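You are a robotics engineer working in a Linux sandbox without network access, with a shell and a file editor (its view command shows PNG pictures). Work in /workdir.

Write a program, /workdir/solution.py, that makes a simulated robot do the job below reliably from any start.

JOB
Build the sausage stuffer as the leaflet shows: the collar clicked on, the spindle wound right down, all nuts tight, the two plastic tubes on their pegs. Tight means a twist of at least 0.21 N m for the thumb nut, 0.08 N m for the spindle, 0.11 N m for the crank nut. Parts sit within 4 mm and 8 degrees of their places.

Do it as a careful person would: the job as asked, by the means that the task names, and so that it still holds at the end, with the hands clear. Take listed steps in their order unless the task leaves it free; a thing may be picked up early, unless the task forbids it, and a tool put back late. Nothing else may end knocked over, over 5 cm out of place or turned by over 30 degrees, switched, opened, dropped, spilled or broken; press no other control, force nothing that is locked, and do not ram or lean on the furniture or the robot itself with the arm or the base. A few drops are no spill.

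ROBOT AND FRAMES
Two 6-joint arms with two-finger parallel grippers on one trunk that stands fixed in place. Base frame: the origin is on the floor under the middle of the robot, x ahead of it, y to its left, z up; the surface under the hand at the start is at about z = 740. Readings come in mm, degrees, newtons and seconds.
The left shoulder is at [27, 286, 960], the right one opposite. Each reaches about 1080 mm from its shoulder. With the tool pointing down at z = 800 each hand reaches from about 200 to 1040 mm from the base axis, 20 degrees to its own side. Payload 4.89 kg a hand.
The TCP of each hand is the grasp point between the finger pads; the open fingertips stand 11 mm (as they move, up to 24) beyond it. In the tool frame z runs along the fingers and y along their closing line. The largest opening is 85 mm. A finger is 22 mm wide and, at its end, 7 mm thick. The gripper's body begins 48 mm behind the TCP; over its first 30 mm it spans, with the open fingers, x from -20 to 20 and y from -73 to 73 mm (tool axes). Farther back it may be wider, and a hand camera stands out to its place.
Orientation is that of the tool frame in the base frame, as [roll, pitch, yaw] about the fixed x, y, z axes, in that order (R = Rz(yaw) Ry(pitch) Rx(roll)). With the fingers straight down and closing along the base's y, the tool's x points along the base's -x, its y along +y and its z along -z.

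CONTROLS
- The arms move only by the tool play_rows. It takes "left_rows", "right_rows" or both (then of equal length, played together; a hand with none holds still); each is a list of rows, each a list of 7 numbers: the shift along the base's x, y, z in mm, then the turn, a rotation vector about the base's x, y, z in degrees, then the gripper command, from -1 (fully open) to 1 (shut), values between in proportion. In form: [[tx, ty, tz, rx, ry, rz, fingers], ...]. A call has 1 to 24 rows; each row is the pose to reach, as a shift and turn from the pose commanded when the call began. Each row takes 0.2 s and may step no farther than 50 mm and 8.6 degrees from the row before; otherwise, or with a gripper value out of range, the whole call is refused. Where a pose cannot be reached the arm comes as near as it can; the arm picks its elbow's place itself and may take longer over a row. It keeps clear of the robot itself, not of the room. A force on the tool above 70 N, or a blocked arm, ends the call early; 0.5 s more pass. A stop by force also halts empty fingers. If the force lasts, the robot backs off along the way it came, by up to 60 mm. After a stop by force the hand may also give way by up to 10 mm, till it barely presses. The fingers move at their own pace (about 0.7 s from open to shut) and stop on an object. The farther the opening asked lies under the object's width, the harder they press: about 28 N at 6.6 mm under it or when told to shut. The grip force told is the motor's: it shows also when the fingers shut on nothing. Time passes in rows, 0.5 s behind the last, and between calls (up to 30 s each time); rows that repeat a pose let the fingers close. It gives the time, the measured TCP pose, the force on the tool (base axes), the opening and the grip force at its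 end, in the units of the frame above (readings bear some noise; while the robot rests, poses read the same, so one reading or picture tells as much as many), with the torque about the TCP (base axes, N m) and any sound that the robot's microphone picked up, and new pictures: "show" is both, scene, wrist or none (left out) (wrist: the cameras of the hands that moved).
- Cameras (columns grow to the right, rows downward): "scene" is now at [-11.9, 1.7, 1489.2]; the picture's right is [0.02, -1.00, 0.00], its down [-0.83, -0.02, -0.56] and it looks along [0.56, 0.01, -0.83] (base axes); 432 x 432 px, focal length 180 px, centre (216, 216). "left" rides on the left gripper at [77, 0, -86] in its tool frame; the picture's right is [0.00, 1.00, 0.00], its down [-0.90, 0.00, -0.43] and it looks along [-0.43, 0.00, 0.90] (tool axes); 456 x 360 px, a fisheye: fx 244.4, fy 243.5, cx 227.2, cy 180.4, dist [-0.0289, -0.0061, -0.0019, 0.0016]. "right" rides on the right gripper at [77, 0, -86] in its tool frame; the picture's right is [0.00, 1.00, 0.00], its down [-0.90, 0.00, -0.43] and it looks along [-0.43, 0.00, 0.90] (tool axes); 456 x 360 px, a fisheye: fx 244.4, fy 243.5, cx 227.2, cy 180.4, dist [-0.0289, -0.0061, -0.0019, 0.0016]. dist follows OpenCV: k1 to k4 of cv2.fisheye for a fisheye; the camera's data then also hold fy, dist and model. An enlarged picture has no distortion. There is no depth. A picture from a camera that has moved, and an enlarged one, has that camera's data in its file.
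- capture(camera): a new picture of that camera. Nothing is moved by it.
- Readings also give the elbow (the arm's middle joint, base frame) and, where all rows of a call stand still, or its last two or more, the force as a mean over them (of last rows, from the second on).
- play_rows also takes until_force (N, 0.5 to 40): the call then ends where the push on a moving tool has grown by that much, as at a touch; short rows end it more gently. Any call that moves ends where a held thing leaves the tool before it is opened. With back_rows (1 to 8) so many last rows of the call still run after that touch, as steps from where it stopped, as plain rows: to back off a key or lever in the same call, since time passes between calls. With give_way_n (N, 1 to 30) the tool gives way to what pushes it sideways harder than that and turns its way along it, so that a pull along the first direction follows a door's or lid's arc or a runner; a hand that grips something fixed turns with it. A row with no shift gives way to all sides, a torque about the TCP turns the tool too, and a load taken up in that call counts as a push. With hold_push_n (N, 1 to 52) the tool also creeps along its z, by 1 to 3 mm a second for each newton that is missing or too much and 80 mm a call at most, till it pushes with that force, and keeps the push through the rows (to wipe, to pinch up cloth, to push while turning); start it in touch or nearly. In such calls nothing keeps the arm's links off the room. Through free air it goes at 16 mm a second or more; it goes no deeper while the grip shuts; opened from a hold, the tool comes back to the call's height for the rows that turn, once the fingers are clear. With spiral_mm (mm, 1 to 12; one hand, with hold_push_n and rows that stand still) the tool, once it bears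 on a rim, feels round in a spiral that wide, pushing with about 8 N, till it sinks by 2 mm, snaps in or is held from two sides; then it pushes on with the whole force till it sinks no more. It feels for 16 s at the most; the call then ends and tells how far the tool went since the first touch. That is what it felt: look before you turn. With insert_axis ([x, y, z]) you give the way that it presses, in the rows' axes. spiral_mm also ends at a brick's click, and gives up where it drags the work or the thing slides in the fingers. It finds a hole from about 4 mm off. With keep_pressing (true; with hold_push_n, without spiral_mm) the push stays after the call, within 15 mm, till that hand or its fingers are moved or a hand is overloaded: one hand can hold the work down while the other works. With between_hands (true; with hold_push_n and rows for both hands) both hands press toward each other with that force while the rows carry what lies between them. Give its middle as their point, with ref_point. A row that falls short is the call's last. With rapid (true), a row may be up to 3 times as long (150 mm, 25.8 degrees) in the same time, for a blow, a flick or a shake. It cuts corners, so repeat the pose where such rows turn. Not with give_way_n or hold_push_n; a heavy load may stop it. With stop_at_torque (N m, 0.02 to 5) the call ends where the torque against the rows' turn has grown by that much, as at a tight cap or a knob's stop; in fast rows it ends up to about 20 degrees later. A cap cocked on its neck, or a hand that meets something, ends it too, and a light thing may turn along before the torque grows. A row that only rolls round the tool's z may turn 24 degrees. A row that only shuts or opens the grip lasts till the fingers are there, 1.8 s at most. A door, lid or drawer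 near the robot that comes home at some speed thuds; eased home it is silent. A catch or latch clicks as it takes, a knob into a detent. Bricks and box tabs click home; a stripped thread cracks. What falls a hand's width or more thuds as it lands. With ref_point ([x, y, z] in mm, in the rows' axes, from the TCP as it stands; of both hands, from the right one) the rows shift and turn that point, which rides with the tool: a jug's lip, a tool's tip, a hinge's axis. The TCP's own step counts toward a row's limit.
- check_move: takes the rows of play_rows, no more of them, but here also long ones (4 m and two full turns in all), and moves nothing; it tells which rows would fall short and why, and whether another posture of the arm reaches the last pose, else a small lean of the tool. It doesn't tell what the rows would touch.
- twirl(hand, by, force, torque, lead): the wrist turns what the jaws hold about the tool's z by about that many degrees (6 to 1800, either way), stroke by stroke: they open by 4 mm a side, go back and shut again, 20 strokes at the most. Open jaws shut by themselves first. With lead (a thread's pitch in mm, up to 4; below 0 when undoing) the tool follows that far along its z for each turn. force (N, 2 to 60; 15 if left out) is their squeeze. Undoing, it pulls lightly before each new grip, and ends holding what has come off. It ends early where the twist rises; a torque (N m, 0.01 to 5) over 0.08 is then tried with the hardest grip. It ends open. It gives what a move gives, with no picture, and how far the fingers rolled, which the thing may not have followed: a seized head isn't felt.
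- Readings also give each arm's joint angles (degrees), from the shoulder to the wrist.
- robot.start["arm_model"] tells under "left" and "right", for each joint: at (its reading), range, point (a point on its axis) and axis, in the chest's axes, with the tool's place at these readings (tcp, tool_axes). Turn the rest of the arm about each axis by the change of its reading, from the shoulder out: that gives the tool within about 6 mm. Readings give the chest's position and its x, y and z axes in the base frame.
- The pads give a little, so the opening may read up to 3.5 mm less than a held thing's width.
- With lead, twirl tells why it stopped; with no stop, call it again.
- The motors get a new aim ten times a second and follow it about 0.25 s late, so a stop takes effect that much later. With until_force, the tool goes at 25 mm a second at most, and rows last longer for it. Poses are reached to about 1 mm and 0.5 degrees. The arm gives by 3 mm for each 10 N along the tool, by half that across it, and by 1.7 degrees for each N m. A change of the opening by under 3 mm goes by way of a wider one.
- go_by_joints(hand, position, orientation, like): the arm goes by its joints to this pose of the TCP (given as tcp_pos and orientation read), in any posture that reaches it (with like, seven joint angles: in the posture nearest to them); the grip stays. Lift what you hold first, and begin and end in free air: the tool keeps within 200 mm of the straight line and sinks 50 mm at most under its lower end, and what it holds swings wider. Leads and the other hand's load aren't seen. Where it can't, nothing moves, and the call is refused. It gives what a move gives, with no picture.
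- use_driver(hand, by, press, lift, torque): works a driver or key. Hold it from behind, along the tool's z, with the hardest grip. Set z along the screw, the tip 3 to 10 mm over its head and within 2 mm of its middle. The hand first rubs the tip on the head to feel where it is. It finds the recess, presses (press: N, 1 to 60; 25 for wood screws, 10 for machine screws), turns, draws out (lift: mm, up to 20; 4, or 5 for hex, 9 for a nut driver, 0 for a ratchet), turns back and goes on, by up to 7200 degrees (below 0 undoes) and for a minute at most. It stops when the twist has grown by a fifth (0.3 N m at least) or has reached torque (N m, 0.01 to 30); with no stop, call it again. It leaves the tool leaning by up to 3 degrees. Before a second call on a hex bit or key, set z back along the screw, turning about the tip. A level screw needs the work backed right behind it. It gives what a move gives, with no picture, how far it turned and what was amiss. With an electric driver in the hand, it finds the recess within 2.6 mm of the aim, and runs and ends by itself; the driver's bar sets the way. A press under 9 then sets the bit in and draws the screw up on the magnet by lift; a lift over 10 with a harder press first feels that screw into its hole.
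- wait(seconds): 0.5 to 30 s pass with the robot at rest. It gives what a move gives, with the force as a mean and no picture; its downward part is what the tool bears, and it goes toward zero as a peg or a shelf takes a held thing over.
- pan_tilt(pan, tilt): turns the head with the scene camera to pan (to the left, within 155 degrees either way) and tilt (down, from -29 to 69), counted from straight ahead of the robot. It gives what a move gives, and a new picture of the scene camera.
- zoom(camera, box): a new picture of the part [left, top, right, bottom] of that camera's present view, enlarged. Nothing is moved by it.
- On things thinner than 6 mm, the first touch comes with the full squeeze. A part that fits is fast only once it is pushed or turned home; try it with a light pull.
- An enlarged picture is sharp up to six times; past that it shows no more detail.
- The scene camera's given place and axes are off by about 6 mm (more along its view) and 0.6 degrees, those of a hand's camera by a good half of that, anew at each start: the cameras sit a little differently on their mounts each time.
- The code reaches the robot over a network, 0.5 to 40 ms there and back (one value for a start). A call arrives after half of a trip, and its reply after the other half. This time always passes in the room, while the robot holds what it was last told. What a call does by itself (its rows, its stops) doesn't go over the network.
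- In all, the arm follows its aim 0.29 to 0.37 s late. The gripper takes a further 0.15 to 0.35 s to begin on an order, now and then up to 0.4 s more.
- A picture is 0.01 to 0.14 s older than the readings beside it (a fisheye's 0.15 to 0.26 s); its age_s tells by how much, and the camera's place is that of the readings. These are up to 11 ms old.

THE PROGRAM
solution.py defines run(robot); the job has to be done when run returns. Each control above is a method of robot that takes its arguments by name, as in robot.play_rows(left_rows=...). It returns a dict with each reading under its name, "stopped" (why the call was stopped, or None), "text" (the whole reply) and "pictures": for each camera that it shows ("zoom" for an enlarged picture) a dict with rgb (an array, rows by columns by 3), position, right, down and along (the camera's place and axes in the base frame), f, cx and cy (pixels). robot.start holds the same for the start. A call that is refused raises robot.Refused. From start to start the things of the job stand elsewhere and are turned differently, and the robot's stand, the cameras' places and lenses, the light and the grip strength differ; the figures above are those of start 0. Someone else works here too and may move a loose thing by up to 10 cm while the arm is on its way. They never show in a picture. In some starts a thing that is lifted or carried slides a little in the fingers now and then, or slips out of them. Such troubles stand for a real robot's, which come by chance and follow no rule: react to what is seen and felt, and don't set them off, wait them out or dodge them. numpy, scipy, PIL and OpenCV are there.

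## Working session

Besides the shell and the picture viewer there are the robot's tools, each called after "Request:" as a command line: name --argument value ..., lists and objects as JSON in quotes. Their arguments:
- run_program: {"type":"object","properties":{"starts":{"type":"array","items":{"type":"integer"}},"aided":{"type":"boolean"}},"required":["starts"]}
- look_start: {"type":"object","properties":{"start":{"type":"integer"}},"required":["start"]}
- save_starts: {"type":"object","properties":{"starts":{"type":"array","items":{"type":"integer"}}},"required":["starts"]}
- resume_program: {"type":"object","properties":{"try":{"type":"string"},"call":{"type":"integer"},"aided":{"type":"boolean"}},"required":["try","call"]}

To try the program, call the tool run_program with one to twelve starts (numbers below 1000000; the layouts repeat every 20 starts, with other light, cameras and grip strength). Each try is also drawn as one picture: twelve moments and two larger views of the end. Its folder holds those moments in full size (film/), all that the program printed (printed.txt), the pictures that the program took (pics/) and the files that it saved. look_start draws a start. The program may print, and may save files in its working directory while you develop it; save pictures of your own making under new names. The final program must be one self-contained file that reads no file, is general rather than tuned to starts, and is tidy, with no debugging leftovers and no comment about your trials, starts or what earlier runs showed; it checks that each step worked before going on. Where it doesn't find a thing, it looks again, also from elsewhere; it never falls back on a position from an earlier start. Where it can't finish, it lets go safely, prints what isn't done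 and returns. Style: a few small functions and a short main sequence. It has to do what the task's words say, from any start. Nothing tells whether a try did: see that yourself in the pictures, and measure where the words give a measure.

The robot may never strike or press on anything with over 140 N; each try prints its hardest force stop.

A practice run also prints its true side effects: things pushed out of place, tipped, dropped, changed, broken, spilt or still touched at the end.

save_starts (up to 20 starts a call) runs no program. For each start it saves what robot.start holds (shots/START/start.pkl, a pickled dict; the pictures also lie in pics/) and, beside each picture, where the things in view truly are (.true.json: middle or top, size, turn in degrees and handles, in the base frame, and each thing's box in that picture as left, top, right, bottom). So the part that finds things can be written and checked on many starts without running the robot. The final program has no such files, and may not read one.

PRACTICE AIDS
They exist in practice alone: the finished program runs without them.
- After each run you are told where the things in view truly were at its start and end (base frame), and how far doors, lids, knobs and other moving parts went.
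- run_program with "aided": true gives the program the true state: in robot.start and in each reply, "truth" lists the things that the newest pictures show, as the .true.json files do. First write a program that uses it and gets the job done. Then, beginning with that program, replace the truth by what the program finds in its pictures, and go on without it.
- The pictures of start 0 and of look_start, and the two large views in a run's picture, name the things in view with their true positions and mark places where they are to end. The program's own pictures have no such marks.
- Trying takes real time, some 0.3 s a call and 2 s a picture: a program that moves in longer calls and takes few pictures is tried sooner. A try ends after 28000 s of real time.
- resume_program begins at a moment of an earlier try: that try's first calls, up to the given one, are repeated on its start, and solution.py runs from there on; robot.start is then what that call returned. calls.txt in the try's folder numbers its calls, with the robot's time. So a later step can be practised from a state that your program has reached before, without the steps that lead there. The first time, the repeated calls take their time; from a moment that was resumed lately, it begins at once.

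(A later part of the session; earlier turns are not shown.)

```bash
cd /workdir; ls runs/018_start2 runs/017_start2 runs/016_start2; for r in 016 017 018; do echo == $r; cat runs/${r}_start2/log.txt runs/${r}_start2/printed.txt 2>/dev/null | grep -n "barrel" -A26 | cut -c1-200 | head -45; done
```

```text
runs/016_start2:
calls.txt
film
film.png
fits.pkl
log.txt
pics
printed.txt
snaps.pkl
solution.py

runs/017_start2:
calls.txt
film
film.png
fits.pkl
log.txt
pics
printed.txt
snaps.pkl
solution.py

runs/018_start2:
calls.txt
film
film.png
fits.pkl
log.txt
pics
printed.txt
snaps.pkl
solution.py
== 016
45:  39   84.2 ===== 0 barrel
46:  39   84.2 > take barrel
47-  40  110.8     19r [-129.4 -347.8  -61.8   16.7   12.5  104.1] r  -> [ 398.3 -518.4 1089.3] F [-0.3 -0.1 -0.6] w 85.1 0.1  
48-  41  116.2     16r [ 152.3 -376.3 -120.6    7.2  -21.2   37.6] l  -> [551.9 143.8 966.9] F [ 0.5 -0.1 -0.5] w 18.2 0.0  
49-  43  120.4     17r [  17.9   -7.9 -105.5    1.5   26.4  -78.5] l  -> [569.7 136.1 863.5] F [-0.5 -0.3  0.2] w 18.2 0.0  
50-  44  120.4 fit#23 measure BARREL sup 0.56 moved [ 0.7 -1.4  1.7 -1.7 -1.3 -2.6] at [597.2 171.1 747.5] tilt 0.2
51-  45  121.5     1r [-3.4  3.1 -0.1 -1.6 -1.3 -2.5] l  -> [566.4 139.8 862.5] F [ 0.2 -0.5  0.5] w 18.2 0.0  
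52-  46  122.4     1r [-0.1 -0.6  0.9  0.   0.   0. ] l  -> [567.4 138.9 863.5] F [ 0.8  0.2 -0.2] w 18.2 0.0  
53-  47  123.3     1r [-1.1  0.3 -0.1  0.   0.   0. ] l  -> [565.4 139.2 863.1] F [ 1.   0.1 -0.2] w 18.2 0.0  
54-  48  124.2     1r [ 0.9 -0.   0.3  0.   0.   0. ] l  -> [566.4 139.2 863.4] F [-0.6 -0.1 -0.1] w 18.2 0.1  
55-  49  126.3     7r [  0.1   0.1 -35.    0.    0.    0. ] l {'until_force': 4.0} -> [567.5 140.2 829.1] F [-0.4 -0.4 -0.4] w 18.2 0.1  
56-  50  128.0     2r [0. 0. 0. 0. 0. 0.] l  -> [567.4 140.1 829. ] F [-0.1 -1.4 -0.5] w 3.9 29.4  
57-  51  129.6     5r [ 0.  0. 40.  0.  0.  0.] l  -> [567.  139.1 867.9] F [ 0.7  0.5 -3.9] w 3.9 28.9  
58-  51  129.6 > hover
59-  52  133.9     17r [ -96.7 -196.5    3.3   -0.3   -0.2    0.6] l  -> [470.2 -58.8 872.3] F [-0.6  0.2 -2.9] w 3.9 28.8  
60-  53  133.9 fit#24 check_load BARREL sup 0.63 moved [ 0.2 -1.2 -0.1  0.4 -0.5 -0.6] at [499.8 -27.6 790.8] tilt 0.7
61-  54  135.1     2r [  0.8   1.5 -14.5   0.7   0.2  -0.6] l  -> [470.4 -56.2 857.4] F [-0.4 -1.1 -3.7] w 3.9 28.4  
62-  55  136.0     1r [ 0.5 -1.6  0.2  0.   0.   0. ] l  -> [471.  -57.8 858.1] F [ 0.4 -1.4 -3.8] w 3.9 28.6  
63-  55  136.0 > lower
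64-  56  138.1     7r [-0.   0.  -9.5  0.   0.   0. ] l {'until_force': 4.0} -> [471.2 -57.  847.8] F [ 1.2 -0.2 -2.8] w 3.9 28.9  
65-  57  139.2     2r [-0.   0.  -6.7  0.   0.   0. ] l {'until_force': 6.0} -> [471.1 -57.  841.9] F [-0.2  0.7 -2.5] w 3.9 28.8  
66-  58  140.9     6r [-0.   0.  -8.3  0.   0.   0. ] l {'until_force': 4.0} -> [471.3 -58.2 837.1] F [-0.2  0.  -2.1] w 3.9 28.9 STOP stopped in row 6 (left hand): the force on the tool changed by as
67-  58  140.9 > let_go
68-  59  142.4     2r [0. 0. 0. 0. 0. 0.] l  -> [471.3 -58.2 837.1] F [ 0.2 -0.3 -0.2] w 10.6 0.0  
69-  60  143.7     3r [-0.1 -0.5 35.   0.   0.   0. ] l  -> [471.1 -58.6 872. ] F [ 1.1  0.  -0.6] w 10.6 0.1  
70:  60  143.7 > inspect barrel
71-  61  147.1     13r [ 16.4  65.5  76.8 -24.5  -9.3 -46.2] l  -> [487.5   7.  950.2] F [ 0.3  0.  -0.9] w 10.6 0.1  
72-  63  151.4     18r [-32.7 -32.9  -1.4  -0.1  -0.2  90. ] l  -> [455. -26. 948.] F [-0.5 -0.2 -0.1] w 10.6 0.1  
73-  64  151.4 fit#25 inspect BARREL sup 0.57 moved [-0.  -0.7  0.1 -0.4  0.2 -0.5] at [501.1 -26.8 755.1] tilt 0.2
74:  64  151.4 done barrel [ 0.5 -1.2  0.1] tilt 0.2 67s cpu 2
75-  64  151.4 ===== 1 steel tube
76-  64  151.4 > take steel tube
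77-  65  156.1     16r [-65.8 194.6 -23.9   2.2   2.7 -79. ] l  -> [388.7 168.1 924.2] F [-1.1 -0.5  0.7] w 34.0 0.1  
78-  67  160.2     16r [  -1.8  -26.6 -104.9   15.6   18.2   78.6] l  -> [387.4 142.9 818.6] F [-0.6 -0.6  0. ] w 34.0 0.0  
79-  68  160.2 fit#26 measure STEEL_TUBE sup 0.55 moved [-0.2 -0.4 -2.6  1.1  0.6  0.5] at [436.7 140.8 763.9] tilt 89.4
80-  69  161.2     1r [-0.2 -2.3 -1.4  0.2  0.6  0.7] l  -> [386.7 140.5 817.7] F [ 0.9  0.1 -0.4] w 34.0 0.1  
81-  70  162.1     1r [ 0.5  0.1 -0.5  0.   0.   0. ] l  -> [388.1 140.2 817.8] F [0.  0.9 0.3] w 34.0 0.1  
82-  71  163.0     1r [-0.9  0.4 -0.6  0.   0.   0. ] l  -> [386.9 140.1 816.6] F [-0.2  0.4 -0.6] w 34.0 0.0  
83-  72  163.9     1r [0.3 0.5 0.6 0.  0.  0. ] l  -> [386.8 141.3 817.4] F [0.7 0.  0. ] w 34.0 0.1  
84-  73  164.8     1r [ 0.4 -0.7 -0.2  0.   0.   0. ] l  -> [386.9 141.3 817.4] F [-1.2  0.5  0.1] w 34.0 0.1  
85-  74  165.7     1r [ 0.3 -0.7 -0.2  0.   0.   0. ] l  -> [388.  141.  817.6] F [ 0.  -0.7 -0.6] w 34.0 0.0  
86-  75  166.6     1r [-0.8 -0.4 -0.4  0.   0.   0. ] l  -> [386.9 140.3 816.7] F [-0.6  0.3  0.1] w 34.0 0.0  
87-  76  168.7     7r [ -0.4   0.  -34.5   0.    0.    0. ] l {'until_force': 4.0} -> [386.4 138.9 782. ] F [ 0.6 -0.1  0.1] w 34.0 0.0  
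88-  77  170.2     2r [0. 0. 0. 0. 0. 0.] l  -> [386.4 139.  782. ] F [0.5 0.4 1.1] w 20.6 25.0  
89-  78  171.9     5r [ 0.  0. 40.  0.  0.  0.] l  -> [386.7 139.8 821.7] F [-0.1  0.5  0.2] w 20.6 25.1  
== 017
== 018
```

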